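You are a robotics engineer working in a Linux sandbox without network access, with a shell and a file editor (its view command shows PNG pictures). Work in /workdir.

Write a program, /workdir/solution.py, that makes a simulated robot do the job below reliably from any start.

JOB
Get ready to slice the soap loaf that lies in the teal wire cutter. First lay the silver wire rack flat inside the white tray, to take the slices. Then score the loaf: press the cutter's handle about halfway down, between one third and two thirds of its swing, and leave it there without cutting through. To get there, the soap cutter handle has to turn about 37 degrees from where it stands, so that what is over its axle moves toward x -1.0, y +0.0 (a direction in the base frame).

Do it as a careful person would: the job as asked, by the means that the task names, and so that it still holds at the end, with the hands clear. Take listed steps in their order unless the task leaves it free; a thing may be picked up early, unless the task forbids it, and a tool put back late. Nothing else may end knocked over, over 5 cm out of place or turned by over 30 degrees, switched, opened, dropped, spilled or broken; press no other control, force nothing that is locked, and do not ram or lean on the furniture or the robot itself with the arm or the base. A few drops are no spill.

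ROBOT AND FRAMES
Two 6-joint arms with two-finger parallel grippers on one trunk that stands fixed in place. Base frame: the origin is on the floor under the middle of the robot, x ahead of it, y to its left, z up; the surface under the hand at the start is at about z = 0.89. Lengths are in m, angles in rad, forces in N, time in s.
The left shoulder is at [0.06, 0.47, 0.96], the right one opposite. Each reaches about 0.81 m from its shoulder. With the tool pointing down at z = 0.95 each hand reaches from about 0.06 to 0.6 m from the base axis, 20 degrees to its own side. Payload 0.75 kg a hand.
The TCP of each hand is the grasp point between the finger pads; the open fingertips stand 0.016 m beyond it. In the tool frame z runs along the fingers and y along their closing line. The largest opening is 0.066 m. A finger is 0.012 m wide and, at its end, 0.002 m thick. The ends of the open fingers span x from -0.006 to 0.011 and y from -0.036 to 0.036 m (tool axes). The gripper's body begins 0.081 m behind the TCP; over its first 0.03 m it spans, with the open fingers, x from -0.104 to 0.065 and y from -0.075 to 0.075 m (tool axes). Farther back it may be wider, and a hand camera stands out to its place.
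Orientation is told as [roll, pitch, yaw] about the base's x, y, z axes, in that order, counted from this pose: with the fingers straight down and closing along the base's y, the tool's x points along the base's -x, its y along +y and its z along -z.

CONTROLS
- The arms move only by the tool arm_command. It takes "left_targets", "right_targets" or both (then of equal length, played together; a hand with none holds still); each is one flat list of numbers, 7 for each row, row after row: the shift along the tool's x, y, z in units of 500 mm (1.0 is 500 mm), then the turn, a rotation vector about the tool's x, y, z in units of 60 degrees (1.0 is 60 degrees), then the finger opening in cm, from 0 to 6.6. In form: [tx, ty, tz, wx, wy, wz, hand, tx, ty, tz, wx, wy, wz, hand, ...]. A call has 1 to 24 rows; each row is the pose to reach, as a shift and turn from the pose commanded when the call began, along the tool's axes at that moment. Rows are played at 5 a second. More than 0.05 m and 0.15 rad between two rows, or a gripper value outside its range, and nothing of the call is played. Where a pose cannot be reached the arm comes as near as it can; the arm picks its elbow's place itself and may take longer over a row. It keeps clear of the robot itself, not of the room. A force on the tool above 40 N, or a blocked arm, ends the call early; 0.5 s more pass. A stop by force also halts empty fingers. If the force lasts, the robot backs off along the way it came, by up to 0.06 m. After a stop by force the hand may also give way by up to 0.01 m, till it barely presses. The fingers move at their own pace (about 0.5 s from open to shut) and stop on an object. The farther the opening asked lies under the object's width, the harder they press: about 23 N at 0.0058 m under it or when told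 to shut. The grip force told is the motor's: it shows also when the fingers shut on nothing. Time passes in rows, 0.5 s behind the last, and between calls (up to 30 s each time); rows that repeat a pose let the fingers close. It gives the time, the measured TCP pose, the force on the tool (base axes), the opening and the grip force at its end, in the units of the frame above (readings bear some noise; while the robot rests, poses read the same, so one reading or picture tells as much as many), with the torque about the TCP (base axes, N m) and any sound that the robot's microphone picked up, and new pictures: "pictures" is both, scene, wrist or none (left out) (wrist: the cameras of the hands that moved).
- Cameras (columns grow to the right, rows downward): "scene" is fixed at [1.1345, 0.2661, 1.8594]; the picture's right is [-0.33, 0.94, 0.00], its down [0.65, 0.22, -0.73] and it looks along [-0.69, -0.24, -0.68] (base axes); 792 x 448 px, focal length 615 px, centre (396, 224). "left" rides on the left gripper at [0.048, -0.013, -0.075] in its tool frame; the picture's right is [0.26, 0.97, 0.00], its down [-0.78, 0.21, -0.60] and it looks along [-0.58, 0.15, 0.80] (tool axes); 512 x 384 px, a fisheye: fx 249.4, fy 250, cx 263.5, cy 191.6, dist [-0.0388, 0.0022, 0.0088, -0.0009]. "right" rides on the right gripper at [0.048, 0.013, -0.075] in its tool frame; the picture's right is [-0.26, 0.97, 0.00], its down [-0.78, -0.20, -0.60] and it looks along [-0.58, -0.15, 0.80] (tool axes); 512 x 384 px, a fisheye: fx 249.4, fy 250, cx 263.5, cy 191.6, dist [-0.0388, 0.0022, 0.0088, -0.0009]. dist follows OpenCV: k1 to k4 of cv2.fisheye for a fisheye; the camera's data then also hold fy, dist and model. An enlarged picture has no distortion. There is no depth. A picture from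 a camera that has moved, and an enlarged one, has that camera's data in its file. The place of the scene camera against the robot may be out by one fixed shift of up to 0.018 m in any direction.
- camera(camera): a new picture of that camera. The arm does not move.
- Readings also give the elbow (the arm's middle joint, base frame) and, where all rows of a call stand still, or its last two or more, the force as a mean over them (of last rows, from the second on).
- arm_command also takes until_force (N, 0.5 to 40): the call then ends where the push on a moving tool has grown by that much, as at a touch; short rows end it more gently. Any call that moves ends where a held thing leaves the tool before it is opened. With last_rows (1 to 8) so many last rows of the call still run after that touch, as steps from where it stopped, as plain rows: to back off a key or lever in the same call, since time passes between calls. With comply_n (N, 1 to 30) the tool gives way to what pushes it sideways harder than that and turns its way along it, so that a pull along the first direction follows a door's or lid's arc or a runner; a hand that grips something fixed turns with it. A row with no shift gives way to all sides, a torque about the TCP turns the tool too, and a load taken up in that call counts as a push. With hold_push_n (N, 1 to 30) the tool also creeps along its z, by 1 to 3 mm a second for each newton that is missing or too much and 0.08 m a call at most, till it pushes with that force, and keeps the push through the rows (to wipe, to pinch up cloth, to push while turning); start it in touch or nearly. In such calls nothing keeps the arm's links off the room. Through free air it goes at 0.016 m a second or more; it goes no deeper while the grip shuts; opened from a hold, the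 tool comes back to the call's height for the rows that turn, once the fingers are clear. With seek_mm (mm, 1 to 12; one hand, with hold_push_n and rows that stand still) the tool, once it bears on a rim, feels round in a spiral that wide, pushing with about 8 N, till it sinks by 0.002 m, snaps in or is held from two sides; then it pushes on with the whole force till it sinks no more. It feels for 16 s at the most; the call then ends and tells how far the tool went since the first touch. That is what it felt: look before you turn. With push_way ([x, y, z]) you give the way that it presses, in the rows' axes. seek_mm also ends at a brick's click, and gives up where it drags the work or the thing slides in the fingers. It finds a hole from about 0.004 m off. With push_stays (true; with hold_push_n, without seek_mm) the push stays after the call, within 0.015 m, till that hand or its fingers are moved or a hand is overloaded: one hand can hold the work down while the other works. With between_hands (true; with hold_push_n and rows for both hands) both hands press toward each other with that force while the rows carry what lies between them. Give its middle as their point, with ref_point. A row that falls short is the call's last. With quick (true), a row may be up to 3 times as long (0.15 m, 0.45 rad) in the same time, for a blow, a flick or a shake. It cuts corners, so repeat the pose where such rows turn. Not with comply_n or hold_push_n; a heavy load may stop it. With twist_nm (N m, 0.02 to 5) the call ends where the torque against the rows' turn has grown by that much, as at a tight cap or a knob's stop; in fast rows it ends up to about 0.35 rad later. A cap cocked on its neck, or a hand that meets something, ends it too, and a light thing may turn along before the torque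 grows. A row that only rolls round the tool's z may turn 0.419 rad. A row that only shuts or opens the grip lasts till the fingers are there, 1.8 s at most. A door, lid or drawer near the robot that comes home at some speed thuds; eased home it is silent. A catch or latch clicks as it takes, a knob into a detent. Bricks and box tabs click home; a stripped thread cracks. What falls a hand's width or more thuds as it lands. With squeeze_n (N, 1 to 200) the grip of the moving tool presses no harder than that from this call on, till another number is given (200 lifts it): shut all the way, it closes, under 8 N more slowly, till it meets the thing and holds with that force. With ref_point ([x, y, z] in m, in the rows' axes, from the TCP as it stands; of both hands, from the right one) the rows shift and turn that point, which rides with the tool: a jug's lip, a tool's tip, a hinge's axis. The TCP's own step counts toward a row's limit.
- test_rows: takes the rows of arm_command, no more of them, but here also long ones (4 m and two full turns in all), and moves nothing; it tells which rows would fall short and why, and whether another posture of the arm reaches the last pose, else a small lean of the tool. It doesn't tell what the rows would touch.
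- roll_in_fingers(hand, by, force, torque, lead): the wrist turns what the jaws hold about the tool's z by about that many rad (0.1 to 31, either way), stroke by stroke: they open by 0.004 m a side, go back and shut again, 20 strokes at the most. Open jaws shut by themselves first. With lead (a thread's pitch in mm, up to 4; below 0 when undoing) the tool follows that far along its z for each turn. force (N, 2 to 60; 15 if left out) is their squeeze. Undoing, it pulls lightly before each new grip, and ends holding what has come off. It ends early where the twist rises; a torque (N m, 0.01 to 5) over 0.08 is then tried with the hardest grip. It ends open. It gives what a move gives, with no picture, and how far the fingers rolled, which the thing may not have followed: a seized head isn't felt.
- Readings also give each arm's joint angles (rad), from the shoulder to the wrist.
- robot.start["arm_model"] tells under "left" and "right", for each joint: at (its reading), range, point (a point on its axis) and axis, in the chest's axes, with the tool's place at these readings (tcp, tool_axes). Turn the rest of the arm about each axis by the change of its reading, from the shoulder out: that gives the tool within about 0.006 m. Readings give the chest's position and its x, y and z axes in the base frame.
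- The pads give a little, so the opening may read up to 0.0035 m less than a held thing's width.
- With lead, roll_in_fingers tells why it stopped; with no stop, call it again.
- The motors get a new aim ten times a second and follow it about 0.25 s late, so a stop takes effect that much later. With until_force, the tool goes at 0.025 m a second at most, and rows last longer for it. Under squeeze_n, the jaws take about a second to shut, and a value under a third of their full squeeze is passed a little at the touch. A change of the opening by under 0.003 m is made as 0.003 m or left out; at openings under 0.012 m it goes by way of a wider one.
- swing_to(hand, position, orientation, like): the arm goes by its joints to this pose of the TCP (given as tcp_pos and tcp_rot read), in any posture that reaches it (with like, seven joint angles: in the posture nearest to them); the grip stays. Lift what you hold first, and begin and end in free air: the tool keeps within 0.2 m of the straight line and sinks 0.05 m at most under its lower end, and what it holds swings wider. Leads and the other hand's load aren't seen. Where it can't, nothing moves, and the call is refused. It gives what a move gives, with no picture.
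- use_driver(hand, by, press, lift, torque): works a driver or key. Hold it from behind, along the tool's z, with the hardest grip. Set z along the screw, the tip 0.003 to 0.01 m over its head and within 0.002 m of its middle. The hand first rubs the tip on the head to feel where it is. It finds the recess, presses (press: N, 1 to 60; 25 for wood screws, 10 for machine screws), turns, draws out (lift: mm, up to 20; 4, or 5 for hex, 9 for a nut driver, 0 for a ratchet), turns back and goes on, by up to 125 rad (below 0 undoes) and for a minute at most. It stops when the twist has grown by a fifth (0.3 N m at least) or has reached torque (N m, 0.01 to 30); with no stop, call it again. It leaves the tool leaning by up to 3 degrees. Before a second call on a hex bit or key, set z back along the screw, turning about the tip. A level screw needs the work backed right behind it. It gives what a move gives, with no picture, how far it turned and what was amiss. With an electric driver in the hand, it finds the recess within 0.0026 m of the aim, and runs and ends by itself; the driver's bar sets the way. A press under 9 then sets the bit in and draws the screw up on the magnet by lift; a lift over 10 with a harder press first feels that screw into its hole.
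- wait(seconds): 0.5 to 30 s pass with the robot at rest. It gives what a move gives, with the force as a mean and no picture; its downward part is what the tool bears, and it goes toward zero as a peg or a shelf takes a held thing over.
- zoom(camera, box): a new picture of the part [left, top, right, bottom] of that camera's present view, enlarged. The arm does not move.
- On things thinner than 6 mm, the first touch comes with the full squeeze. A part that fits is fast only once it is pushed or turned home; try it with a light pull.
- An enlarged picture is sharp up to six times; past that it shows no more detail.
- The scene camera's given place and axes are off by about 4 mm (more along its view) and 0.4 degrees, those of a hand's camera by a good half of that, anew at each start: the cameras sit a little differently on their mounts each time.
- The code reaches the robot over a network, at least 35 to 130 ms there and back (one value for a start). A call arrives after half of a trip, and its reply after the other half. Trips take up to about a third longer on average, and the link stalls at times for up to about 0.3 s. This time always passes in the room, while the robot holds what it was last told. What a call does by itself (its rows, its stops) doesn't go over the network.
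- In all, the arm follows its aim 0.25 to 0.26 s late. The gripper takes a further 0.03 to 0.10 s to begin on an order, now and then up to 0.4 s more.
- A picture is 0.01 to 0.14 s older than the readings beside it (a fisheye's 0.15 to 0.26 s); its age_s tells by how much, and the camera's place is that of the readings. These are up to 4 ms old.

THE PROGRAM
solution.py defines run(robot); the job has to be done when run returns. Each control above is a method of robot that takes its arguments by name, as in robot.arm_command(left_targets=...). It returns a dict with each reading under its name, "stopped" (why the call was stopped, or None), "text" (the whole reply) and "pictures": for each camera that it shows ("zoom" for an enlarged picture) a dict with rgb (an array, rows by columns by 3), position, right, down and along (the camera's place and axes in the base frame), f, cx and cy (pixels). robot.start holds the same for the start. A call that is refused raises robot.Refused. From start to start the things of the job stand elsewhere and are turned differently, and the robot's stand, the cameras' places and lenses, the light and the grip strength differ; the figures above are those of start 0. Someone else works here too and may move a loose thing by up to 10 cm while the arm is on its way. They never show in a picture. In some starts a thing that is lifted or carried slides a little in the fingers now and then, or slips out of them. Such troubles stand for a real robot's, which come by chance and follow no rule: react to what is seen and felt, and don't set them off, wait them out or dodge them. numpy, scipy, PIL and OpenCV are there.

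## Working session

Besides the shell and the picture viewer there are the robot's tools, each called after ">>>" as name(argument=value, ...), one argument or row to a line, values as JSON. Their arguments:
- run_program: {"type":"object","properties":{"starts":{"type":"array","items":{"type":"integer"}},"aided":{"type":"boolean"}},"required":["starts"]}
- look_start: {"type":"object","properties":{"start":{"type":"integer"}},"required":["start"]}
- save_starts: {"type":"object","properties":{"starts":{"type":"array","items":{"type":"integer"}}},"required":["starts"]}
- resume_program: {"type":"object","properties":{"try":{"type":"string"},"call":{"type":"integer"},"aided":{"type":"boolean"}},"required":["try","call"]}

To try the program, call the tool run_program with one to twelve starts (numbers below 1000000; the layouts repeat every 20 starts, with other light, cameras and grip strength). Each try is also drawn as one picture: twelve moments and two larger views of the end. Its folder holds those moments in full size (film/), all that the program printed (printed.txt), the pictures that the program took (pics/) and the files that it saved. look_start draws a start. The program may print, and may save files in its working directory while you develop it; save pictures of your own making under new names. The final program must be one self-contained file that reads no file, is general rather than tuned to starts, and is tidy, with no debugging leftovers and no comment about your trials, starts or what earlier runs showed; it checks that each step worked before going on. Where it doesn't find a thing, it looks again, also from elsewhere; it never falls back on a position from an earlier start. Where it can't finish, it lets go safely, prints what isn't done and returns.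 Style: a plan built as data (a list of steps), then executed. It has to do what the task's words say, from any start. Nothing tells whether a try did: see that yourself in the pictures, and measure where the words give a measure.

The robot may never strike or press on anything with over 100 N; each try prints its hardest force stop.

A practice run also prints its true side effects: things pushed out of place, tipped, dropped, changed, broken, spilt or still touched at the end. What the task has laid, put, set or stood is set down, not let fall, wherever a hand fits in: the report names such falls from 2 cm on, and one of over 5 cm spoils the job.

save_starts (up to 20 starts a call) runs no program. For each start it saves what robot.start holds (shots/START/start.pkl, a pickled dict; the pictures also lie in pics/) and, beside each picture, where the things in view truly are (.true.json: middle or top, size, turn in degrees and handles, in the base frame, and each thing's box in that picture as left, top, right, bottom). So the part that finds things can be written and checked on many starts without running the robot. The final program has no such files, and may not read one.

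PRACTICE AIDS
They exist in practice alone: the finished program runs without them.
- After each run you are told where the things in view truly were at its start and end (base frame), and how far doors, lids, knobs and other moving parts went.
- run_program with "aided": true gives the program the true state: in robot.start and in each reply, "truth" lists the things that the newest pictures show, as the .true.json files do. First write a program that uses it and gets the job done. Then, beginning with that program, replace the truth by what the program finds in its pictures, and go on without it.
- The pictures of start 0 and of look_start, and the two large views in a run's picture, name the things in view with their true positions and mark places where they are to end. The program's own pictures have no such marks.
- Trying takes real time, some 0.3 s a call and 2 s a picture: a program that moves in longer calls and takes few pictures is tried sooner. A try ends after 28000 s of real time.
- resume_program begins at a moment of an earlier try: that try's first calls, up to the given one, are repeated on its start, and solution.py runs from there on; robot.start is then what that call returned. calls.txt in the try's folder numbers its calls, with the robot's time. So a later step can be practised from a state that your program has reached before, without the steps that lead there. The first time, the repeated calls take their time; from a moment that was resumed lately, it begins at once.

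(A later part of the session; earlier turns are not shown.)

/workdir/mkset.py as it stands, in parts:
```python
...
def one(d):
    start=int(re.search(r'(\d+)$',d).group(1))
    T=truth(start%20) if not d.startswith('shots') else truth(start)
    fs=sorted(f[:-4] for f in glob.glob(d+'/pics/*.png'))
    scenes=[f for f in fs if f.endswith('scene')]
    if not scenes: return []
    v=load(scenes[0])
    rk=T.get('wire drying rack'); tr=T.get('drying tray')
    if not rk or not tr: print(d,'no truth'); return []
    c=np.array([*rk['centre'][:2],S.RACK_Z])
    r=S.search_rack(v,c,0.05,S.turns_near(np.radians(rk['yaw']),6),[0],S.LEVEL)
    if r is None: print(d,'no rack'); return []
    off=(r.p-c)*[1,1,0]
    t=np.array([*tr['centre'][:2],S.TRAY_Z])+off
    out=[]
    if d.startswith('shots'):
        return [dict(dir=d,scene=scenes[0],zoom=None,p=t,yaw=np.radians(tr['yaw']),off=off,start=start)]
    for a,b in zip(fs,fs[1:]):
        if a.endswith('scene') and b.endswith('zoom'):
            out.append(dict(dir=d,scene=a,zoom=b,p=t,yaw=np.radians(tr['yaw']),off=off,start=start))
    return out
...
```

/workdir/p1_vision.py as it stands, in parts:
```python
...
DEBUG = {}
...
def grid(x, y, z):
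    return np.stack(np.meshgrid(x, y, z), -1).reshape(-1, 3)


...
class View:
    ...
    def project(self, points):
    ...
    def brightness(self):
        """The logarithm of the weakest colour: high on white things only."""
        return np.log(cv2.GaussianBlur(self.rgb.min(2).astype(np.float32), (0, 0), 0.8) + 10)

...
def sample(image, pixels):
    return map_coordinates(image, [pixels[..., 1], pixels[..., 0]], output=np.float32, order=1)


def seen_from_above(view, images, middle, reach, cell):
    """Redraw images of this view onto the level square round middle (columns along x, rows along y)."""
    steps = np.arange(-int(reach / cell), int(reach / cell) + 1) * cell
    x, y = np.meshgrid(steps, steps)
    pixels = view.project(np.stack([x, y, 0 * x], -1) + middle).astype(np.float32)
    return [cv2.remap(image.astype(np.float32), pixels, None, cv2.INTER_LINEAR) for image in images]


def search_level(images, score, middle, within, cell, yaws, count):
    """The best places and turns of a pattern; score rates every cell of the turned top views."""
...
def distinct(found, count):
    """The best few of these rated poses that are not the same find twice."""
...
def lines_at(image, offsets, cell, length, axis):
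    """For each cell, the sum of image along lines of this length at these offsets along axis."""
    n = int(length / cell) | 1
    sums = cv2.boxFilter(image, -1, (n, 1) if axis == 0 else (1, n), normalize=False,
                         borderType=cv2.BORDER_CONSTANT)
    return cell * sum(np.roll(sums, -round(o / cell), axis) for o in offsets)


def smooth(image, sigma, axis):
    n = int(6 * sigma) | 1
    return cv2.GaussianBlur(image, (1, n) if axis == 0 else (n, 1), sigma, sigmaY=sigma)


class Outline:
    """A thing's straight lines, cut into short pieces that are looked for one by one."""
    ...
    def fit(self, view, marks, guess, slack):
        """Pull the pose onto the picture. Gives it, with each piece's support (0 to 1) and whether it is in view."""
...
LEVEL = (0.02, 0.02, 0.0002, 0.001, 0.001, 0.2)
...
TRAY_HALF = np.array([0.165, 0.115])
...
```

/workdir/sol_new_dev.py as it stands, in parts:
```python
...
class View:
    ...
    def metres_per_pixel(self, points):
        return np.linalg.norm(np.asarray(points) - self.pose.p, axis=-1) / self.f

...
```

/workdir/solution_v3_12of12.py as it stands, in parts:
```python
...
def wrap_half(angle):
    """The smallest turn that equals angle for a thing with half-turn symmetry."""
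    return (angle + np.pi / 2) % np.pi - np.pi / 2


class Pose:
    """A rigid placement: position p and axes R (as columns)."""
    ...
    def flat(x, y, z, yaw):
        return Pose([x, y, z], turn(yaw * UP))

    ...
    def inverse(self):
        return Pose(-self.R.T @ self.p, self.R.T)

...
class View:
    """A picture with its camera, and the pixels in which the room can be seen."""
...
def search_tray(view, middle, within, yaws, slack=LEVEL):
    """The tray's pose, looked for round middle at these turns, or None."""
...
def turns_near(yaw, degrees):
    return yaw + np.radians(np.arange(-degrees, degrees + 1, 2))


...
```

```bash
cd /workdir && sed -i "s/tr=T.get('drying tray')/tr=T.get('white drying tray')/; s/\*tr\['centre'\]\[:2\]/*tr['top'][:2]/" mkset.py && python mkset.py && cat > evtray.py <<'EOF'
import json, sys, pickle, importlib, time, numpy as np
from PIL import Image
from multiprocessing import Pool
import cv2; cv2.setNumThreads(1)
S=importlib.import_module(sys.argv[1])
def load(f):
    d=json.load(open(f+'.json')); d['rgb']=np.array(Image.open(f+'.png').convert('RGB')); return S.View(d)
def err(r,t):
    if t is None: return None
    T=S.Pose.flat(*r['p'],r['yaw']); e=T.inverse()(t.p)
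    return np.array([e[0]*1000,e[1]*1000,np.degrees(S.wrap_half(t.yaw-r['yaw']))])
def one(r):
    v=load(r['scene'])
    t0=S.search_tray(v,S.WORK_AREA+[-0.06,0,S.TRAY_Z],0.36,S.ANY_TURN,S.LEVEL)
    t=None
    if r['zoom'] and t0:
        t=S.search_tray(load(r['zoom']),t0.p,0.03,S.turns_near(t0.yaw,4))
    return err(r,t0),err(r,t)
if __name__=='__main__':
    R=pickle.load(open('trayset.pkl','rb'))
    with Pool(2) as p: E=p.map(one,R,chunksize=4)
    pickle.dump(E,open('ev_'+sys.argv[1]+'.pkl','wb'))
    for r,(a,b) in zip(R,E):
        bad=lambda e: e is None or np.hypot(*e[:2])>10
        if bad(a) or (r['zoom'] and bad(b)): print(r['scene'],None if a is None else a.round(0),None if b is None else b.round(0))
    for k in (0,1):
        d=np.array([np.hypot(*e[k][:2]) for e in E if e[k] is not None]); print(len(d),np.percentile(d,[50,90,95,99,100]).round(1))
EOF
time python evtray.py sol_new_dev
```

```text
runs/027_start107 no rack
runs/014_start19 no rack
363 283
runs/002_start0/pics/000_scene [-0. -3.  0.] None
runs/023_start14/pics/005_scene [-0.  2.  2.] None
runs/023_start14/pics/079_scene [ 0. -2.  1.] None
runs/023_start14/pics/095_scene [ 0. -2.  1.] None
runs/023_start14/pics/124_scene [ 0. -2.  0.] None
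runs/028_start118/pics/031_scene [15. -0.  1.] [5. 0. 1.]
runs/028_start118/pics/047_scene [15. -0.  1.] [5. 0. 1.]
runs/028_start118/pics/090_scene [15. -0.  1.] [  4. -12.   0.]
runs/028_start118/pics/143_scene [16. -0.  1.] [46.  1.  1.]
runs/028_start118/pics/187_scene [15. -0.  1.] [5. 0. 1.]
runs/028_start123/pics/001_scene [-5.  4.  1.] [-9.  8. -0.]
runs/028_start123/pics/059_scene [-6.  3.  1.] [-9.  8. -0.]
runs/030_start124/pics/001_scene [12. -5. -1.] [-2. -7.  0.]
runs/030_start124/pics/017_scene [11. -6.  0.] [ 4. -7.  1.]
runs/030_start124/pics/056_scene [11. -7.  0.] [4. 1. 0.]
runs/030_start124/pics/107_scene [11. -4. -1.] [14. -3. -2.]
runs/030_start124/pics/144_scene [11. -7.  1.] [ 0. -3. -2.]
runs/030_start124/pics/175_scene [12. -4. -1.] [50. -6.  1.]
runs/030_start124/pics/217_scene [11. -4. -1.] [ 4. -7.  1.]
runs/030_start124/pics/258_scene [11. -6.  0.] [3. 2. 0.]
runs/030_start125/pics/017_scene [74.  2. -0.] [71.  1. -0.]
runs/030_start125/pics/059_scene [73.  2. -0.] [71.  1. -0.]
runs/030_start125/pics/141_scene [38.  2.  0.] [30.  1. -0.]
runs/030_start125/pics/176_scene [37.  2.  0.] [34.  1. -0.]
runs/030_start133/pics/116_scene [ 3. 12.  1.] [2. 9. 1.]
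shots/236/pics/000_scene [ 6. 10.  1.] None
shots/251/pics/000_scene [  2. -15.  -0.] None
363 [ 2.8  6.9 11.7 23.8 73.8]
278 [ 3.9  7.3  8.3 46.8 71.4]
real	3m18.493s
user	6m22.608s
sys	0m3.401s
```

```bash
cd /workdir && cat > t20.py <<'EOF'
import json, sys, pickle, numpy as np, cv2
from PIL import Image
import sol_new_dev as S
def load(f):
    d=json.load(open(f+'.json')); d['rgb']=np.array(Image.open(f+'.png').convert('RGB')); return S.View(d)
R=pickle.load(open('trayset.pkl','rb'))
last={}
for r in R:
    if r['zoom'] and r['start']>=100: last[r['start']]=r
rs=[last[k] for k in sorted(last)]
print(len(rs))
rs=rs[int(sys.argv[1]):][:12]
W=Image.new('RGB',(320*6,240*4))
for i,r in enumerate(rs):
    z=load(r['zoom'])
    b=np.log(cv2.GaussianBlur(z.rgb.min(2).astype(np.float32),(0,0),0.7)+10)
    n=2*int(0.005/z.metres_per_pixel(r['p']))+1
    th=cv2.morphologyEx(b,cv2.MORPH_TOPHAT,cv2.getStructuringElement(cv2.MORPH_ELLIPSE,(n,n)))
    m=th**2/(th**2+0.05**2)
    W.paste(Image.fromarray(z.rgb).resize((320,240)),((i%3)*640,(i//3)*240))
    W.paste(Image.fromarray((m*255).astype(np.uint8)).resize((320,240)),((i%3)*640+320,(i//3)*240))
    print(r['start'],z.rgb.shape,round(1000*z.metres_per_pixel(r['p']),2),n)
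W.save('m0.png')
EOF
python t20.py 22
```

```text
36
122 (448, 792, 3) 0.74 13
123 (448, 792, 3) 0.92 11
124 (448, 792, 3) 0.66 15
125 (448, 792, 3) 1.06 9
126 (448, 792, 3) 0.88 11
127 (448, 792, 3) 0.94 11
128 (448, 792, 3) 0.86 11
129 (448, 792, 3) 0.85 11
130 (448, 792, 3) 0.97 11
131 (448, 792, 3) 0.73 13
132 (448, 792, 3) 0.93 11
133 (448, 792, 3) 0.95 11
```

View /workdir/m0.png

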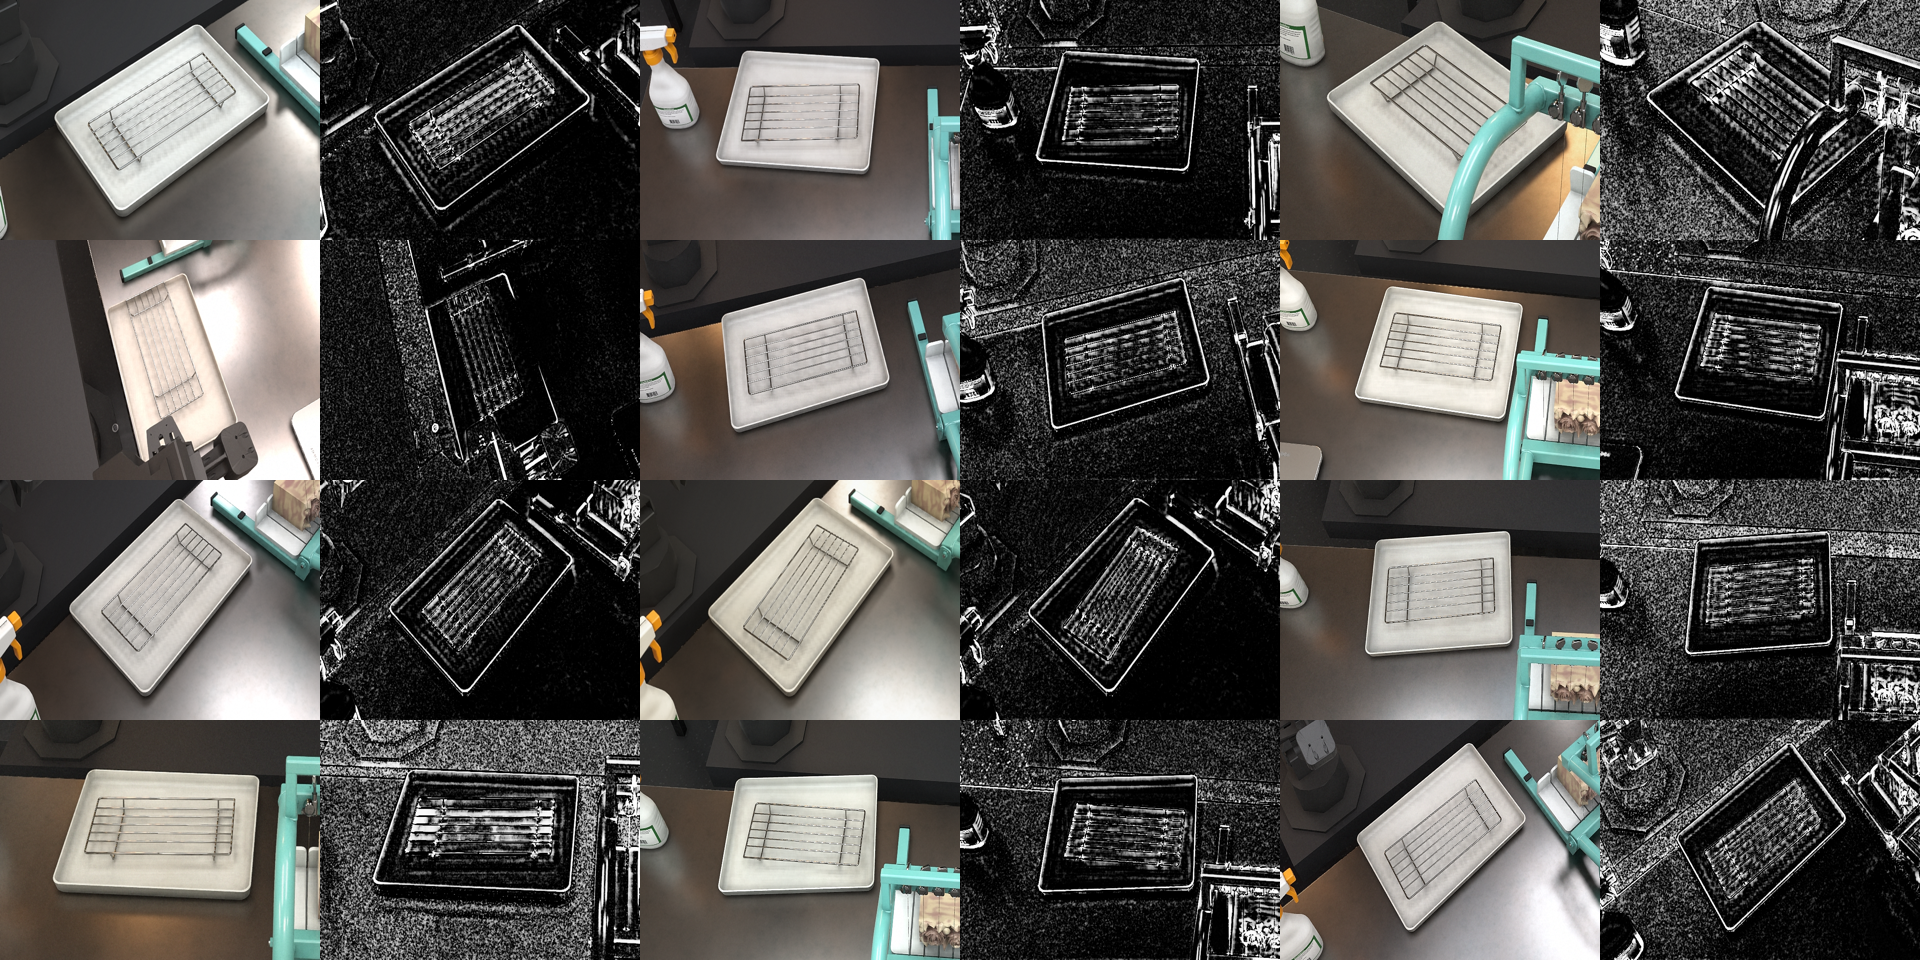

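```bash
cd /workdir && cp p1_vision.py p1_v3.py && cp p3_rack.py p3_v3.py && cat > tr2.py <<'EOF'
from sol_new_dev import *
import sol_new_dev as _S
HALF=0.04
def rim_marks(self, at):
    size = 2 * int(np.clip(0.005 / self.metres_per_pixel(at), 2, 12)) + 1
    ridge = cv2.morphologyEx(self.brightness(), cv2.MORPH_TOPHAT, cv2.getStructuringElement(cv2.MORPH_ELLIPSE, (size, size)))
    return ridge ** 2 / (ridge ** 2 + HALF ** 2) * (self.brightness() > np.log(110))
View.rim_marks=rim_marks
RIM_HALF=TRAY_HALF-0.0015
RIM = Outline([([-0.145, y, 0], [0.145, y, 0], 0.0015) for y in (-RIM_HALF[1], RIM_HALF[1])]
              + [([x, -0.095, 0], [x, 0.095, 0], 0.0015) for x in (-RIM_HALF[0], RIM_HALF[0])], piece=0.02)

def search_tray(view, middle, within, yaws, slack=LEVEL):
    cell = 0.002
    def rate(ridges, whites):
        floor = np.round(2 * TRAY_HALF / cell).astype(int) - 8 | 1
        total = cv2.blur(whites, tuple(floor), borderType=cv2.BORDER_CONSTANT)
        for axis in (0, 1):
            line = smooth(ridges, 0.002/cell, axis) - smooth(ridges, 0.006/cell, axis)
            half, length = RIM_HALF[1 - axis], 2 * RIM_HALF[axis]
            for side in (-1, 1):
                total += np.sqrt(np.maximum(lines_at(line, [side * half], cell, length, axis), 0) + 0.005)
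        return total
    marks=view.rim_marks(middle)
    blurred = cv2.GaussianBlur(marks, (0, 0), max(0.3, 0.4 * cell / view.metres_per_pixel(middle)))
    tops = seen_from_above(view, [blurred*view.clear, view.white()], middle, within + 0.21, cell)
    return fit_tray(view, distinct(search_level(tops, rate, middle, within, cell, yaws, 2), 6), slack)

def fit_tray(view, guesses, slack=LEVEL):
    marks, white = view.rim_marks(guesses[0].p), view.white()
    floor = grid(np.linspace(-0.15, 0.15, 11), np.linspace(-0.1, 0.1, 9), [0])
    best, most = None, -np.inf
    DEBUG['all']=[]
    for guess in guesses:
        pose, support, _ = RIM.fit(view, marks, guess, slack)
        share = sample(white, view.project(pose(floor))).mean()
        sides=np.bincount(RIM.line, support)
        sides_show = (sides > 2).sum() >= 3 and support.sum() > 15
        rating = support.mean() + share
        DEBUG['all'].append((pose,sides.round(1).tolist(),round(float(share),2),round(float(rating),2)))
        if sides_show and share > 0.5 and rating > most:
            best, most = pose, rating
            DEBUG["tray"] = DEBUG['all'][-1][1:]
    return best
EOF
cat > evtray2.py <<'EOF'
import json, sys, pickle, importlib, time, numpy as np
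from PIL import Image
from multiprocessing import Pool
import cv2; cv2.setNumThreads(1)
S=importlib.import_module(sys.argv[1])
def load(f):
    d=json.load(open(f+'.json')); d['rgb']=np.array(Image.open(f+'.png').convert('RGB')); return S.View(d)
def err(r,t):
    if t is None: return None
    T=S.Pose.flat(*r['p'],r['yaw']); e=T.inverse()(t.p)
    return np.array([e[0]*1000,e[1]*1000,np.degrees(S.wrap_half(t.yaw-r['yaw']))])
def one(r):
    v=load(r['scene'])
    t0=S.search_tray(v,S.WORK_AREA+[-0.06,0,S.TRAY_Z],0.36,S.ANY_TURN,S.LEVEL); d0=t0 and S.DEBUG.get('tray')
    t=None
    if r['zoom']:
        g=t0 or S.Pose.flat(*r['p'],r['yaw'])
        t=S.search_tray(load(r['zoom']),g.p,0.1,S.turns_near(g.yaw,6))
    return err(r,t0),err(r,t),d0,t and S.DEBUG.get('tray')
if __name__=='__main__':
    R=pickle.load(open('trayset.pkl','rb'))
    R=[r for r in R if not any(k in r['dir'] for k in ('002_','023_'))]
    with Pool(2) as p: E=p.map(one,R,chunksize=4)
    pickle.dump((R,E),open('ev_'+sys.argv[1]+'.pkl','wb'))
    for r,(a,b,da,db) in zip(R,E):
        bad=lambda e: e is None or np.hypot(*e[:2])>8
        if bad(a) or (r['zoom'] and bad(b)): print(r['scene'],None if a is None else a.round(0),da,None if b is None else b.round(0),db)
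    for k in (0,1):
        d=np.array([np.hypot(*e[k][:2]) for e in E if e[k] is not None]); print(len(d),np.percentile(d,[50,90,95,99,100]).round(1))
        d=np.array([sum(e[k+2][0]) for e in E if e[k] is not None]); print('  support',np.percentile(d,[0,1,5,10,50]).round(1))
        d=np.array([e[k+2][1] for e in E if e[k] is not None]); print('  share',np.percentile(d,[0,1,5,10,50]).round(2))
EOF
time python evtray2.py tr2
```

```text
runs/006_start0/pics/001_scene None None [ 4. -5. -1.] ([6.2, 7.2, 8.9, 0.5], 0.93, 1.4)
runs/007_start0/pics/001_scene None None [ 4. -5. -1.] ([6.2, 7.2, 8.9, 0.5], 0.93, 1.4)
runs/007_start0/pics/017_scene None None [ 1. -5.  2.] ([5.0, 7.4, 4.5, 3.5], 0.93, 1.35)
runs/007_start0/pics/038_scene [-0. -9.  0.] ([1.5, 7.9, 5.1, 2.1], 1.0, 1.35) [ 1. -5.  2.] ([5.1, 7.4, 5.2, 3.0], 0.93, 1.37)
runs/007_start0/pics/048_scene [-0. -8.  0.] ([1.5, 8.0, 5.6, 2.1], 1.0, 1.36) [ 1. -5.  2.] ([5.2, 7.4, 5.3, 3.0], 0.93, 1.36)
runs/007_start0/pics/058_scene None None [ 1. -5.  2.] ([5.2, 7.3, 5.2, 3.1], 0.94, 1.37)
runs/007_start0/pics/068_scene [-0. -9. -0.] ([1.6, 8.2, 5.2, 2.2], 1.0, 1.36) [  2. -14.  -5.] ([2.2, 5.7, 4.3, 4.6], 0.89, 1.24)
runs/007_start0/pics/098_scene None None [ 1. -5.  2.] ([5.1, 7.8, 4.9, 3.2], 0.93, 1.37)
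runs/007_start1/pics/001_scene [ 1. -9.  0.] ([0.0, 13.9, 9.4, 4.7], 1.0, 1.59) [-1. -6.  2.] ([6.3, 8.6, 4.3, 5.6], 1.0, 1.52)
runs/007_start1/pics/021_scene [ 1. -9.  0.] ([0.0, 13.9, 9.2, 4.8], 1.0, 1.58) [ 1. -3.  0.] ([13.9, 2.5, 9.9, 1.4], 1.0, 1.58)
runs/007_start1/pics/047_scene None None [-1. -6.  2.] ([7.0, 6.4, 4.9, 5.6], 0.67, 1.17)
runs/007_start1/pics/056_scene [ 1. -9.  0.] ([0.0, 13.9, 9.7, 5.0], 1.0, 1.6) [-3. -3.  0.] ([14.0, 2.1, 0.5, 10.0], 1.0, 1.55)
runs/007_start1/pics/066_scene [ 1. -9.  0.] ([0.0, 13.9, 9.7, 4.9], 1.0, 1.6) [ 1. -3.  0.] ([13.9, 2.3, 9.9, 1.4], 1.0, 1.58)
runs/007_start1/pics/075_scene [ 1. -9.  0.] ([0.0, 13.9, 9.6, 5.1], 1.0, 1.6) [ 1. -3.  0.] ([13.9, 2.1, 9.9, 1.4], 1.0, 1.57)
runs/007_start1/pics/085_scene [ 0. -9.  0.] ([0.0, 13.9, 9.2, 5.4], 1.0, 1.59) [ 1. -3.  0.] ([13.9, 2.5, 9.9, 1.4], 1.0, 1.58)
runs/007_start1/pics/095_scene [ 1. -9.  0.] ([0.1, 13.9, 9.1, 5.1], 1.0, 1.59) [ 1. -3.  0.] ([13.9, 2.3, 9.9, 1.4], 1.0, 1.58)
runs/007_start1/pics/104_scene [ 1. -9.  0.] ([0.0, 13.8, 9.2, 5.4], 1.0, 1.59) [ 1. -3.  0.] ([13.9, 2.1, 9.9, 1.4], 1.0, 1.57)
runs/008_start0/pics/001_scene None None [ 4. -5. -1.] ([6.2, 7.2, 8.9, 0.5], 0.93, 1.4)
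runs/008_start0/pics/017_scene None None [ 1. -5.  2.] ([5.2, 7.1, 4.9, 3.5], 0.93, 1.36)
runs/008_start0/pics/060_scene None None [ 4. -5. -1.] ([6.2, 7.3, 9.1, 0.6], 0.93, 1.41)
runs/008_start0/pics/093_scene None None [ 1. -5.  2.] ([5.2, 7.1, 5.0, 3.1], 0.93, 1.36)
runs/008_start0/pics/124_scene None None [ 1. -5.  2.] ([5.1, 7.5, 4.0, 4.5], 0.93, 1.37)
runs/008_start0/pics/150_scene None None [ 1. -5.  2.] ([5.1, 7.1, 4.9, 3.2], 0.94, 1.36)
runs/008_start0/pics/197_scene None None [ 4. -4. -1.] ([7.1, 6.5, 9.2, 0.5], 0.9, 1.38)
runs/008_start1/pics/001_scene [ 1. -9.  0.] ([0.0, 13.9, 9.3, 5.3], 1.0, 1.59) [ 1. -3.  0.] ([13.9, 2.5, 9.9, 1.4], 1.0, 1.58)
runs/008_start1/pics/035_scene [ 1. -9.  0.] ([0.0, 14.0, 9.2, 4.7], 1.0, 1.58) [-3. -3.  0.] ([14.0, 2.1, 0.5, 9.9], 1.0, 1.55)
runs/008_start1/pics/071_scene [ 1. -9.  0.] ([0.0, 13.9, 9.3, 4.7], 1.0, 1.58) [ 1. -3.  0.] ([13.9, 2.5, 9.9, 1.4], 1.0, 1.58)
runs/008_start1/pics/105_scene [ 1. -9.  0.] ([0.2, 13.9, 9.4, 5.0], 1.0, 1.6) [-1. -6.  2.] ([6.1, 8.6, 4.4, 5.7], 1.0, 1.52)
runs/008_start1/pics/143_scene [ 1. -9.  0.] ([0.0, 13.9, 9.5, 4.8], 1.0, 1.59) [-3. -3.  0.] ([14.0, 2.1, 0.4, 10.0], 1.0, 1.55)
runs/008_start1/pics/172_scene [ 1. -9.  0.] ([0.0, 14.0, 9.2, 5.0], 1.0, 1.59) [ 1. -3.  0.] ([13.9, 2.3, 9.9, 1.4], 1.0, 1.57)
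runs/008_start1/pics/203_scene [ 1. -9.  0.] ([0.0, 13.9, 9.3, 4.7], 1.0, 1.58) [-1. -6.  2.] ([6.0, 8.6, 4.2, 5.7], 1.0, 1.51)
runs/008_start1/pics/236_scene [ 1. -9.  0.] ([0.0, 13.9, 9.4, 4.9], 1.0, 1.59) [-2. -9.  2.] ([3.7, 11.0, 4.2, 7.0], 1.0, 1.54)
runs/008_start1/pics/269_scene [ 1. -9.  0.] ([0.0, 14.0, 9.4, 4.9], 1.0, 1.59) [-3. -3.  0.] ([14.0, 2.1, 0.4, 10.0], 1.0, 1.55)
runs/010_start0/pics/001_scene None None [ 4. -5. -1.] ([6.2, 7.2, 8.9, 0.5], 0.93, 1.4)
runs/010_start0/pics/040_scene [ -1. -50.  -6.] ([11.9, 0.0, 3.8, 4.1], 0.84, 1.25) [ 4. -5. -1.] ([6.4, 7.1, 8.9, 0.6], 0.95, 1.43)
runs/010_start0/pics/091_scene None None [ 4. -5. -1.] ([6.2, 7.2, 8.9, 0.6], 0.89, 1.37)
runs/010_start1/pics/001_scene [ 1. -9.  0.] ([0.0, 13.9, 9.4, 4.7], 1.0, 1.59) [-1. -6.  2.] ([6.3, 8.6, 4.3, 5.6], 1.0, 1.52)
runs/010_start1/pics/042_scene [ 1. -9.  0.] ([0.0, 13.9, 9.4, 4.8], 1.0, 1.59) [ -2. -55.  -3.] ([12.1, 0.4, 3.5, 4.0], 0.78, 1.19)
runs/010_start1/pics/094_scene [ 1. -9.  0.] ([0.1, 13.3, 9.2, 5.2], 1.0, 1.58) [-1. -6.  2.] ([6.3, 8.7, 4.5, 5.6], 0.94, 1.46)
runs/011_start6/pics/001_scene [  3. -11.   1.] ([2.4, 12.8, 9.5, 1.3], 1.0, 1.54) [ 1. -6.  3.] ([5.5, 8.4, 3.8, 4.6], 1.0, 1.46)
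runs/011_start7/pics/001_scene [1. 9. 4.] ([2.2, 6.3, 6.3, 2.2], 0.98, 1.33) [ 1. -1.  0.] ([13.7, 7.7, 9.9, 2.7], 0.99, 1.7)
runs/011_start7/pics/042_scene [6. 8. 6.] ([1.4, 7.3, 3.5, 5.1], 0.96, 1.32) [ 2. -1.  0.] ([13.7, 7.7, 9.9, 2.3], 0.99, 1.69)
runs/011_start7/pics/096_scene [ 0. 10.  3.] ([0.9, 6.9, 6.4, 2.5], 0.98, 1.33) [ 2. -1.  0.] ([13.6, 8.7, 9.9, 2.3], 0.96, 1.68)
runs/011_start8/pics/001_scene [ 47. -55. -90.] ([2.4, 9.9, 5.6, 1.2], 1.0, 1.4) None None
runs/011_start8/pics/028_scene None None [ 0. -5.  0.] ([5.3, 13.7, 9.9, 3.6], 1.0, 1.68)
runs/011_start8/pics/080_scene [ 47. -55. -89.] ([3.5, 10.0, 6.2, 0.1], 1.0, 1.41) None None
runs/012_start10/pics/001_scene None None [ 1. -2. -0.] ([13.6, 8.5, 9.7, 6.6], 1.0, 1.8)
runs/012_start10/pics/054_scene [ 22. -54. -90.] ([2.7, 6.3, 10.0, 0.1], 0.99, 1.38) None None
runs/012_start12/pics/001_scene [ 2. 17.  5.] ([0.6, 7.3, 4.2, 5.0], 0.96, 1.32) [0. 4. 0.] ([14.0, 1.6, 9.9, 3.4], 0.99, 1.59)
runs/012_start12/pics/015_scene [-1.  9.  0.] ([0.3, 13.8, 8.3, 4.1], 1.0, 1.55) [0. 4. 0.] ([14.0, 1.6, 9.9, 3.0], 1.0, 1.59)
runs/012_start12/pics/065_scene [-1.  9.  0.] ([0.3, 13.9, 9.1, 4.5], 1.0, 1.58) [1. 4. 0.] ([14.0, 1.9, 9.9, 3.3], 0.91, 1.52)
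runs/012_start13/pics/001_scene None None [-1. -2.  0.] ([13.4, 13.1, 9.7, 7.7], 1.0, 1.92)
runs/012_start13/pics/062_scene None None [-1. -2.  0.] ([13.5, 13.1, 9.7, 7.7], 0.95, 1.87)
runs/012_start14/pics/001_scene None None [-3.  2.  1.] ([3.9, 13.8, 1.5, 9.8], 1.0, 1.6)
runs/012_start14/pics/053_scene None None [-3.  2.  1.] ([3.6, 13.8, 1.3, 9.8], 0.96, 1.55)
runs/012_start9/pics/001_scene None None [ 0. -1. -0.] ([13.0, 11.3, 10.0, 7.2], 1.0, 1.86)
runs/013_start15/pics/001_scene [368. -81.  -0.] ([13.5, 11.6, 1.3, 6.3], 0.69, 1.37) None None
runs/013_start15/pics/038_scene [368. -81.  -0.] ([13.4, 11.8, 1.1, 6.5], 0.7, 1.38) None None
runs/013_start15/pics/068_scene [368. -81.  -0.] ([13.4, 11.4, 1.1, 6.2], 0.69, 1.36) None None
runs/013_start15/pics/118_scene [368. -81.  -0.] ([13.4, 10.9, 1.2, 6.3], 0.69, 1.36) None None
runs/013_start17/pics/001_scene None None [ 3. -4.  1.] ([13.3, 2.4, 9.6, 0.9], 1.0, 1.55)
runs/013_start17/pics/046_scene None None [-2. -4.  1.] ([13.5, 2.0, 0.4, 9.8], 1.0, 1.53)
runs/013_start17/pics/092_scene None None [ 1. -8. -1.] ([5.5, 8.0, 5.2, 4.6], 0.98, 1.46)
runs/013_start18/pics/058_scene [-1.  1.  1.] ([11.3, 3.3, 9.9, 0.3], 1.0, 1.52) [-36.   3.   2.] ([8.6, 8.1, 3.6, 2.0], 0.87, 1.34)
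runs/013_start19/pics/001_scene [ 387. -101.   -0.] ([10.7, 7.0, 0.4, 3.8], 0.8, 1.25) None None
runs/013_start19/pics/053_scene [-49. -48.  88.] ([5.1, 8.4, 9.7, 2.2], 0.72, 1.25) [-49. -51.  90.] ([3.9, 9.9, 4.6, 9.9], 0.72, 1.31)
runs/013_start19/pics/103_scene None None [ 1. -0. -0.] ([12.2, 13.0, 9.9, 7.2], 0.85, 1.73)
runs/015_start10/pics/005_scene [ 47. -54.  90.] ([0.2, 9.8, 9.9, 2.0], 0.92, 1.38) [-49. -54.  90.] ([10.0, 0.5, 9.9, 2.1], 0.91, 1.38)
runs/015_start10/pics/086_scene [ 21. -54. -90.] ([2.8, 6.1, 10.0, 0.1], 0.99, 1.39) [ 48. -54.  90.] ([2.5, 9.8, 9.9, 0.8], 0.79, 1.27)
runs/019_start13/pics/005_scene None None [-1. -2.  0.] ([13.4, 13.1, 9.7, 7.7], 1.0, 1.91)
runs/020_start4/pics/096_scene [-3. 13.  1.] ([9.8, 0.6, 9.6, 3.5], 1.0, 1.49) [-3.  2.  1.] ([13.1, 4.9, 9.9, 3.4], 0.9, 1.55)
runs/021_start6/pics/005_scene [  3. -12.   1.] ([3.1, 12.3, 9.5, 1.3], 1.0, 1.55) [ 0. -8.  3.] ([5.5, 8.2, 3.7, 4.6], 1.0, 1.46)
runs/021_start6/pics/048_scene [ -4. -13.   1.] ([3.9, 11.6, 0.7, 10.0], 1.0, 1.55) [ -2. -11.   1.] ([3.2, 13.9, 0.1, 9.8], 0.99, 1.55)
runs/021_start6/pics/091_scene [  3. -12.   1.] ([2.4, 12.5, 9.9, 1.8], 1.0, 1.55) [ 0. -8.  3.] ([5.2, 8.5, 3.8, 4.7], 0.98, 1.44)
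runs/022_start18/pics/039_scene [-1.  1.  1.] ([11.1, 4.4, 9.9, 0.3], 1.0, 1.54) [-2. 13. -3.] ([2.1, 5.8, 4.8, 3.0], 0.96, 1.29)
runs/024_start104/pics/001_scene None None [-5.  5.  2.] ([9.0, 6.4, 0.3, 8.2], 1.0, 1.5)
runs/024_start104/pics/017_scene None None [-5.  5.  2.] ([9.6, 5.8, 0.3, 8.2], 1.0, 1.5)
runs/024_start104/pics/051_scene None None [-5.  5.  2.] ([9.1, 6.3, 0.3, 8.3], 1.0, 1.5)
runs/024_start104/pics/097_scene [-6.  5. -0.] ([8.1, 5.4, 9.1, 0.1], 1.0, 1.47) [-6.  4.  1.] ([13.6, 2.6, 10.0, 0.1], 1.0, 1.55)
runs/024_start104/pics/120_scene [-6.  3.  1.] ([11.1, 2.0, 10.0, 0.0], 1.0, 1.48) [-5.  6. -0.] ([9.1, 8.5, 9.3, 0.4], 0.98, 1.55)
runs/024_start104/pics/154_scene None None [-1.  5.  1.] ([3.0, 13.9, 10.0, 0.6], 0.93, 1.51)
runs/024_start104/pics/185_scene None None [-6.  8.  2.] ([9.5, 6.2, 0.3, 8.5], 0.96, 1.47)
runs/024_start116/pics/001_scene [ 343. -272.  -88.] ([3.8, 5.0, 0.6, 9.8], 0.9, 1.31) None None
runs/024_start116/pics/049_scene [ 343. -272.  -88.] ([3.7, 4.8, 0.5, 9.8], 0.89, 1.29) None None
runs/025_start102/pics/001_scene None None [-1. -7. -2.] ([6.4, 7.7, 5.2, 3.7], 1.0, 1.48)
runs/025_start102/pics/043_scene [  2. -10.  -0.] ([0.3, 14.0, 4.4, 3.6], 1.0, 1.46) [-4. -7. -1.] ([6.1, 8.1, 0.5, 8.5], 1.0, 1.48)
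runs/025_start102/pics/097_scene [  2. -10.   0.] ([0.2, 13.8, 5.2, 3.4], 1.0, 1.47) [-2. -7. -2.] ([6.3, 7.8, 3.3, 5.4], 0.99, 1.47)
runs/025_start106/pics/001_scene None None [ 2. -3.  0.] ([13.9, 4.7, 9.9, 1.6], 1.0, 1.63)
runs/025_start107/pics/045_scene [ 3. -5. -0.] ([1.2, 13.9, 9.6, 5.6], 1.0, 1.63) [  4. -24.  -0.] ([10.9, 13.9, 9.9, 1.4], 0.89, 1.64)
runs/025_start108/pics/001_scene None None [ 1. -2.  0.] ([13.4, 9.1, 9.3, 7.4], 1.0, 1.82)
runs/026_start107/pics/040_scene [-0.  1. -0.] ([13.8, 4.3, 5.9, 9.5], 1.0, 1.7) [ -0. -24.  -0.] ([11.5, 13.9, 1.3, 9.9], 0.89, 1.65)
runs/028_start110/pics/001_scene [ 15. -84.  78.] ([3.7, 3.3, 9.7, 0.1], 0.89, 1.24) None None
runs/028_start110/pics/020_scene [ -79. -130.   79.] ([3.6, 4.7, 10.0, 0.0], 0.65, 1.03) None None
runs/028_start110/pics/073_scene None None None None
runs/028_start112/pics/001_scene [-3. 11.  0.] ([2.3, 13.9, 10.0, 1.0], 1.0, 1.57) [-3.  4. -0.] ([13.9, 4.8, 10.0, 0.4], 1.0, 1.61)
runs/028_start112/pics/016_scene [-3. 11.  0.] ([2.2, 13.8, 10.0, 1.0], 1.0, 1.56) [-3.  4. -0.] ([13.9, 5.0, 10.0, 0.4], 1.0, 1.61)
runs/028_start112/pics/027_scene [-3. 11.  0.] ([2.0, 13.9, 10.0, 1.0], 1.0, 1.56) [-3.  4. -0.] ([13.9, 4.8, 9.9, 0.4], 1.0, 1.61)
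runs/028_start112/pics/038_scene [-3. 11.  0.] ([2.1, 13.9, 10.0, 1.0], 1.0, 1.56) [-3.  4. -0.] ([13.9, 4.8, 10.0, 0.5], 1.0, 1.61)
runs/028_start112/pics/090_scene None None [1. 4. 0.] ([5.1, 13.9, 9.9, 0.4], 0.92, 1.53)
runs/028_start113/pics/001_scene None None [ 4. -8. -0.] ([2.1, 13.8, 9.9, 0.4], 1.0, 1.55)
runs/028_start113/pics/026_scene None None [50. -6.  1.] ([6.1, 6.9, 0.1, 6.5], 0.82, 1.23)
runs/028_start113/pics/078_scene [ 1. -5.  2.] ([5.9, 8.3, 7.6, 4.5], 1.0, 1.55) [ 4. -8. -0.] ([2.1, 13.9, 9.9, 0.4], 0.99, 1.54)
runs/028_start115/pics/001_scene None None [-0. -1.  0.] ([13.4, 13.0, 8.9, 9.0], 1.0, 1.92)
runs/028_start115/pics/019_scene None None [-0. -1.  0.] ([13.5, 13.1, 8.9, 9.0], 1.0, 1.92)
runs/028_start118/pics/143_scene [-37.   2.   0.] ([11.7, 4.7, 4.9, 0.4], 0.98, 1.43) [2. 2. 0.] ([12.5, 13.8, 7.5, 2.4], 0.86, 1.62)
runs/028_start118/pics/187_scene [-43.   2.   1.] ([11.4, 5.4, 5.4, 1.0], 0.99, 1.48) [2. 2. 0.] ([12.6, 13.7, 8.0, 2.3], 0.86, 1.62)
runs/028_start121/pics/001_scene [  33. -415.   88.] ([2.8, 4.3, 0.0, 10.0], 0.77, 1.12) None None
runs/028_start121/pics/035_scene [-48. -53. -90.] ([9.9, 0.7, 9.5, 3.5], 0.74, 1.24) [ 49. -53. -90.] ([0.3, 9.9, 9.9, 3.4], 0.77, 1.27)
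runs/028_start122/pics/001_scene [ 45. -59. -90.] ([0.0, 10.4, 9.2, 3.4], 0.84, 1.32) [ 46. -57. -90.] ([0.2, 11.3, 9.9, 2.1], 0.82, 1.31)
runs/028_start122/pics/033_scene [-6. -8.  0.] ([2.4, 13.4, 0.1, 9.8], 1.0, 1.53) [-0. -3.  0.] ([13.9, 4.6, 10.0, 1.8], 1.0, 1.63)
runs/028_start122/pics/091_scene None None [-5. -3.  0.] ([13.9, 4.6, 0.5, 9.9], 0.97, 1.57)
runs/028_start123/pics/001_scene None None [-7.  9. -3.] ([7.6, 3.7, 2.7, 3.3], 1.0, 1.36)
runs/028_start123/pics/059_scene None None [-6.  9. -3.] ([7.1, 4.3, 2.9, 2.9], 0.97, 1.32)
runs/029_start112/pics/001_scene [-3. 11.  0.] ([2.3, 13.9, 10.0, 1.0], 1.0, 1.57) [-3.  4. -0.] ([13.9, 4.8, 10.0, 0.4], 1.0, 1.61)
runs/029_start112/pics/059_scene [21.  6.  4.] ([4.2, 8.0, 0.1, 2.7], 0.91, 1.22) [-3.  4. -0.] ([13.9, 4.8, 10.0, 0.5], 0.93, 1.53)
runs/030_start128/pics/001_scene None None [ 2. -2. -0.] ([13.8, 5.6, 10.0, 7.0], 0.99, 1.75)
runs/030_start128/pics/036_scene None None [ 2. -2. -0.] ([13.8, 5.6, 10.0, 7.1], 1.0, 1.76)
runs/030_start128/pics/077_scene None None [ 2. -2. -0.] ([13.8, 5.6, 10.0, 7.1], 0.99, 1.75)
runs/030_start128/pics/109_scene None None [ 2. -2. -0.] ([13.8, 5.2, 10.0, 6.9], 0.99, 1.74)
runs/030_start128/pics/153_scene [48. -5.  0.] ([1.2, 12.4, 6.4, 2.0], 0.94, 1.4) [ 2. -2. -0.] ([13.9, 4.9, 10.0, 7.2], 0.94, 1.69)
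runs/030_start131/pics/001_scene None None [ 2.  1. -0.] ([13.8, 13.7, 9.6, 9.5], 1.0, 1.97)
runs/030_start131/pics/038_scene None None [ 2.  1. -0.] ([13.8, 13.6, 9.6, 9.6], 1.0, 1.97)
runs/030_start133/pics/001_scene [  80. -378.   68.] ([2.4, 9.5, 0.3, 3.0], 0.98, 1.3) None None
runs/030_start133/pics/026_scene [ 48. -55.  90.] ([0.2, 10.2, 10.0, 2.6], 0.99, 1.47) None None
runs/030_start133/pics/057_scene [-47. -55.  90.] ([9.4, 2.1, 10.0, 3.7], 0.95, 1.48) [-47. -55.  90.] ([9.9, 2.0, 10.0, 1.2], 0.89, 1.38)
runs/030_start133/pics/116_scene [ 0. 11.  1.] ([7.6, 8.9, 1.7, 9.9], 1.0, 1.58) [1. 8. 1.] ([11.9, 11.1, 0.3, 9.9], 0.97, 1.66)
shots/0/pics/000_scene None None None None
shots/1/pics/000_scene [ 1. -9.  0.] ([0.0, 13.9, 9.2, 5.1], 1.0, 1.59) None None
shots/10/pics/000_scene [ 47. -54.  90.] ([0.3, 9.8, 9.9, 2.1], 0.93, 1.39) None None
shots/12/pics/000_scene [3. 9. 0.] ([0.1, 13.9, 2.8, 6.2], 1.0, 1.48) None None
shots/13/pics/000_scene None None None None
shots/14/pics/000_scene None None None None
shots/15/pics/000_scene [368. -81.  -0.] ([13.4, 12.0, 1.2, 6.7], 0.69, 1.39) None None
shots/17/pics/000_scene None None None None
shots/19/pics/000_scene [ 387. -102.   -0.] ([11.4, 6.1, 0.4, 4.0], 0.8, 1.26) None None
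shots/200/pics/000_scene None None None None
shots/201/pics/000_scene None None None None
shots/203/pics/000_scene None None None None
shots/205/pics/000_scene None None None None
shots/206/pics/000_scene None None None None
shots/208/pics/000_scene None None None None
shots/213/pics/000_scene None None None None
shots/215/pics/000_scene None None None None
shots/216/pics/000_scene [-3. -8.  0.] ([2.7, 11.1, 0.4, 10.0], 1.0, 1.5) None None
shots/219/pics/000_scene None None None None
shots/221/pics/000_scene [ 8. -9.  4.] ([1.1, 5.3, 4.5, 5.1], 0.98, 1.31) None None
shots/224/pics/000_scene [3. 8. 3.] ([1.3, 11.3, 5.1, 8.0], 1.0, 1.54) None None
shots/225/pics/000_scene None None None None
shots/226/pics/000_scene [-6. -7.  1.] ([0.6, 13.9, 2.7, 9.9], 1.0, 1.56) None None
shots/228/pics/000_scene None None None None
shots/233/pics/000_scene None None None None
shots/234/pics/000_scene None None None None
shots/235/pics/000_scene [ -3. -10.  -0.] ([0.1, 13.7, 5.8, 9.3], 1.0, 1.6) None None
shots/237/pics/000_scene None None None None
shots/239/pics/000_scene [ 46. -55. -90.] ([0.6, 10.0, 9.8, 2.7], 1.0, 1.48) None None
shots/243/pics/000_scene None None None None
shots/244/pics/000_scene None None None None
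shots/245/pics/000_scene None None None None
shots/247/pics/000_scene [-20. -78. -77.] ([4.8, 2.0, 0.0, 8.9], 0.98, 1.31) None None
shots/248/pics/000_scene None None None None
shots/252/pics/000_scene [-46.  58.  90.] ([0.5, 10.0, 10.0, 2.7], 0.92, 1.41) None None
shots/253/pics/000_scene None None None None
shots/258/pics/000_scene None None None None
shots/6/pics/000_scene [  4. -11.   1.] ([2.8, 12.6, 9.8, 1.2], 1.0, 1.55) None None
shots/7/pics/000_scene [0. 9. 4.] ([2.3, 6.3, 6.0, 2.5], 0.98, 1.34) None None
shots/8/pics/000_scene [ 47. -55. -90.] ([2.6, 9.9, 5.7, 1.4], 1.0, 1.41) None None
shots/9/pics/000_scene [-46. -53. -89.] ([3.5, 0.1, 9.9, 3.8], 0.98, 1.34) None None
283 [  4.   56.4  74.2 403.1 437.8]
  support [15.  15.9 17.3 20.4 28.5]
  share [0.65 0.69 0.89 0.94 1.  ]
261 [ 2.7  7.5 11.5 72.5 73.1]
  support [15.7 17.3 20.8 22.8 32.5]
  share [0.67 0.77 0.82 0.87 0.97]
real	4m42.394s
user	9m15.694s
sys	0m2.392s
```

```bash
cd /workdir && cat > t21.py <<'EOF'
import json, sys, pickle, numpy as np, cv2
from PIL import Image
import tr2 as S
def load(f):
    d=json.load(open(f+'.json')); d['rgb']=np.array(Image.open(f+'.png').convert('RGB')); return S.View(d)
R=pickle.load(open('trayset.pkl','rb'))
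first={}
for r in R:
    if r['zoom'] and not any(k in r['dir'] for k in ('002_','023_')): first.setdefault(r['start'],r)
out=[]
for k,r in sorted(first.items()):
    z=load(r['zoom']); m=z.rim_marks(r['p'])
    g=S.Pose.flat(*r['p'],r['yaw'])
    # per side: offset of the ridge, in mm outward
    res=[]
    for axis in (0,1):
        for side in (-1,1):
            offs=np.arange(-0.016,0.016,0.0005); t=np.linspace(-0.8,0.8,60)*S.TRAY_HALF[1-axis]
            P=np.zeros((len(offs),60,3)); P[...,axis]=side*(S.TRAY_HALF[axis]+offs[:,None]); P[...,1-axis]=t
            prof=S.gaussian_filter1d(S.sample(m,z.project(g(P))).mean(1),2); res.append(offs[prof.argmax()]*1000)
    out.append([(res[0]+res[1])/2,(res[2]+res[3])/2])
out=np.array(out); print(out.round(1).tolist()); print(np.median(out,0))
EOF
python t21.py
```

```text
[[-4.5, -4.2], [-3.7, -3.7], [-3.5, -2.7], [-2.2, -2.5], [-3.0, -3.0], [-1.2, -2.2], [-4.2, -4.5], [-2.7, -2.7], [-3.0, -2.7], [-1.2, -2.0], [-2.5, -2.5], [-4.2, -3.0], [-4.0, -4.0], [-2.2, -1.7], [-3.5, -3.7], [-3.0, -1.5], [-3.0, -3.0], [-3.7, -4.2], [-3.5, -3.5], [-1.2, -2.0], [-3.0, -2.7], [-3.0, -2.2], [-4.2, -4.0], [-2.0, -2.2], [-4.5, -4.0], [-2.0, -2.2], [-3.2, -3.2], [-3.2, -3.2], [-2.0, -2.2], [-1.5, -1.5], [5.3, -2.7], [-1.5, -2.0], [-4.0, -3.7], [-4.0, -3.5], [-1.5, -1.5], [-2.0, -1.7], [-5.5, -4.2], [-3.0, -2.7], [-0.2, -1.7], [-1.2, -1.0], [-3.0, -3.0], [-2.7, -2.5], [-3.5, -3.2], [-5.7, -4.7], [-0.7, -0.5], [-1.2, -1.5], [-2.2, -2.2], [-1.5, -1.7], [-2.2, -2.7], [-2.5, -3.7], [-2.5, -2.5], [-1.7, -1.5], [-2.5, -3.2], [-3.7, -2.7], [-3.5, -3.2], [-1.7, -1.7]]
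[-2.875 -2.75 ]
```

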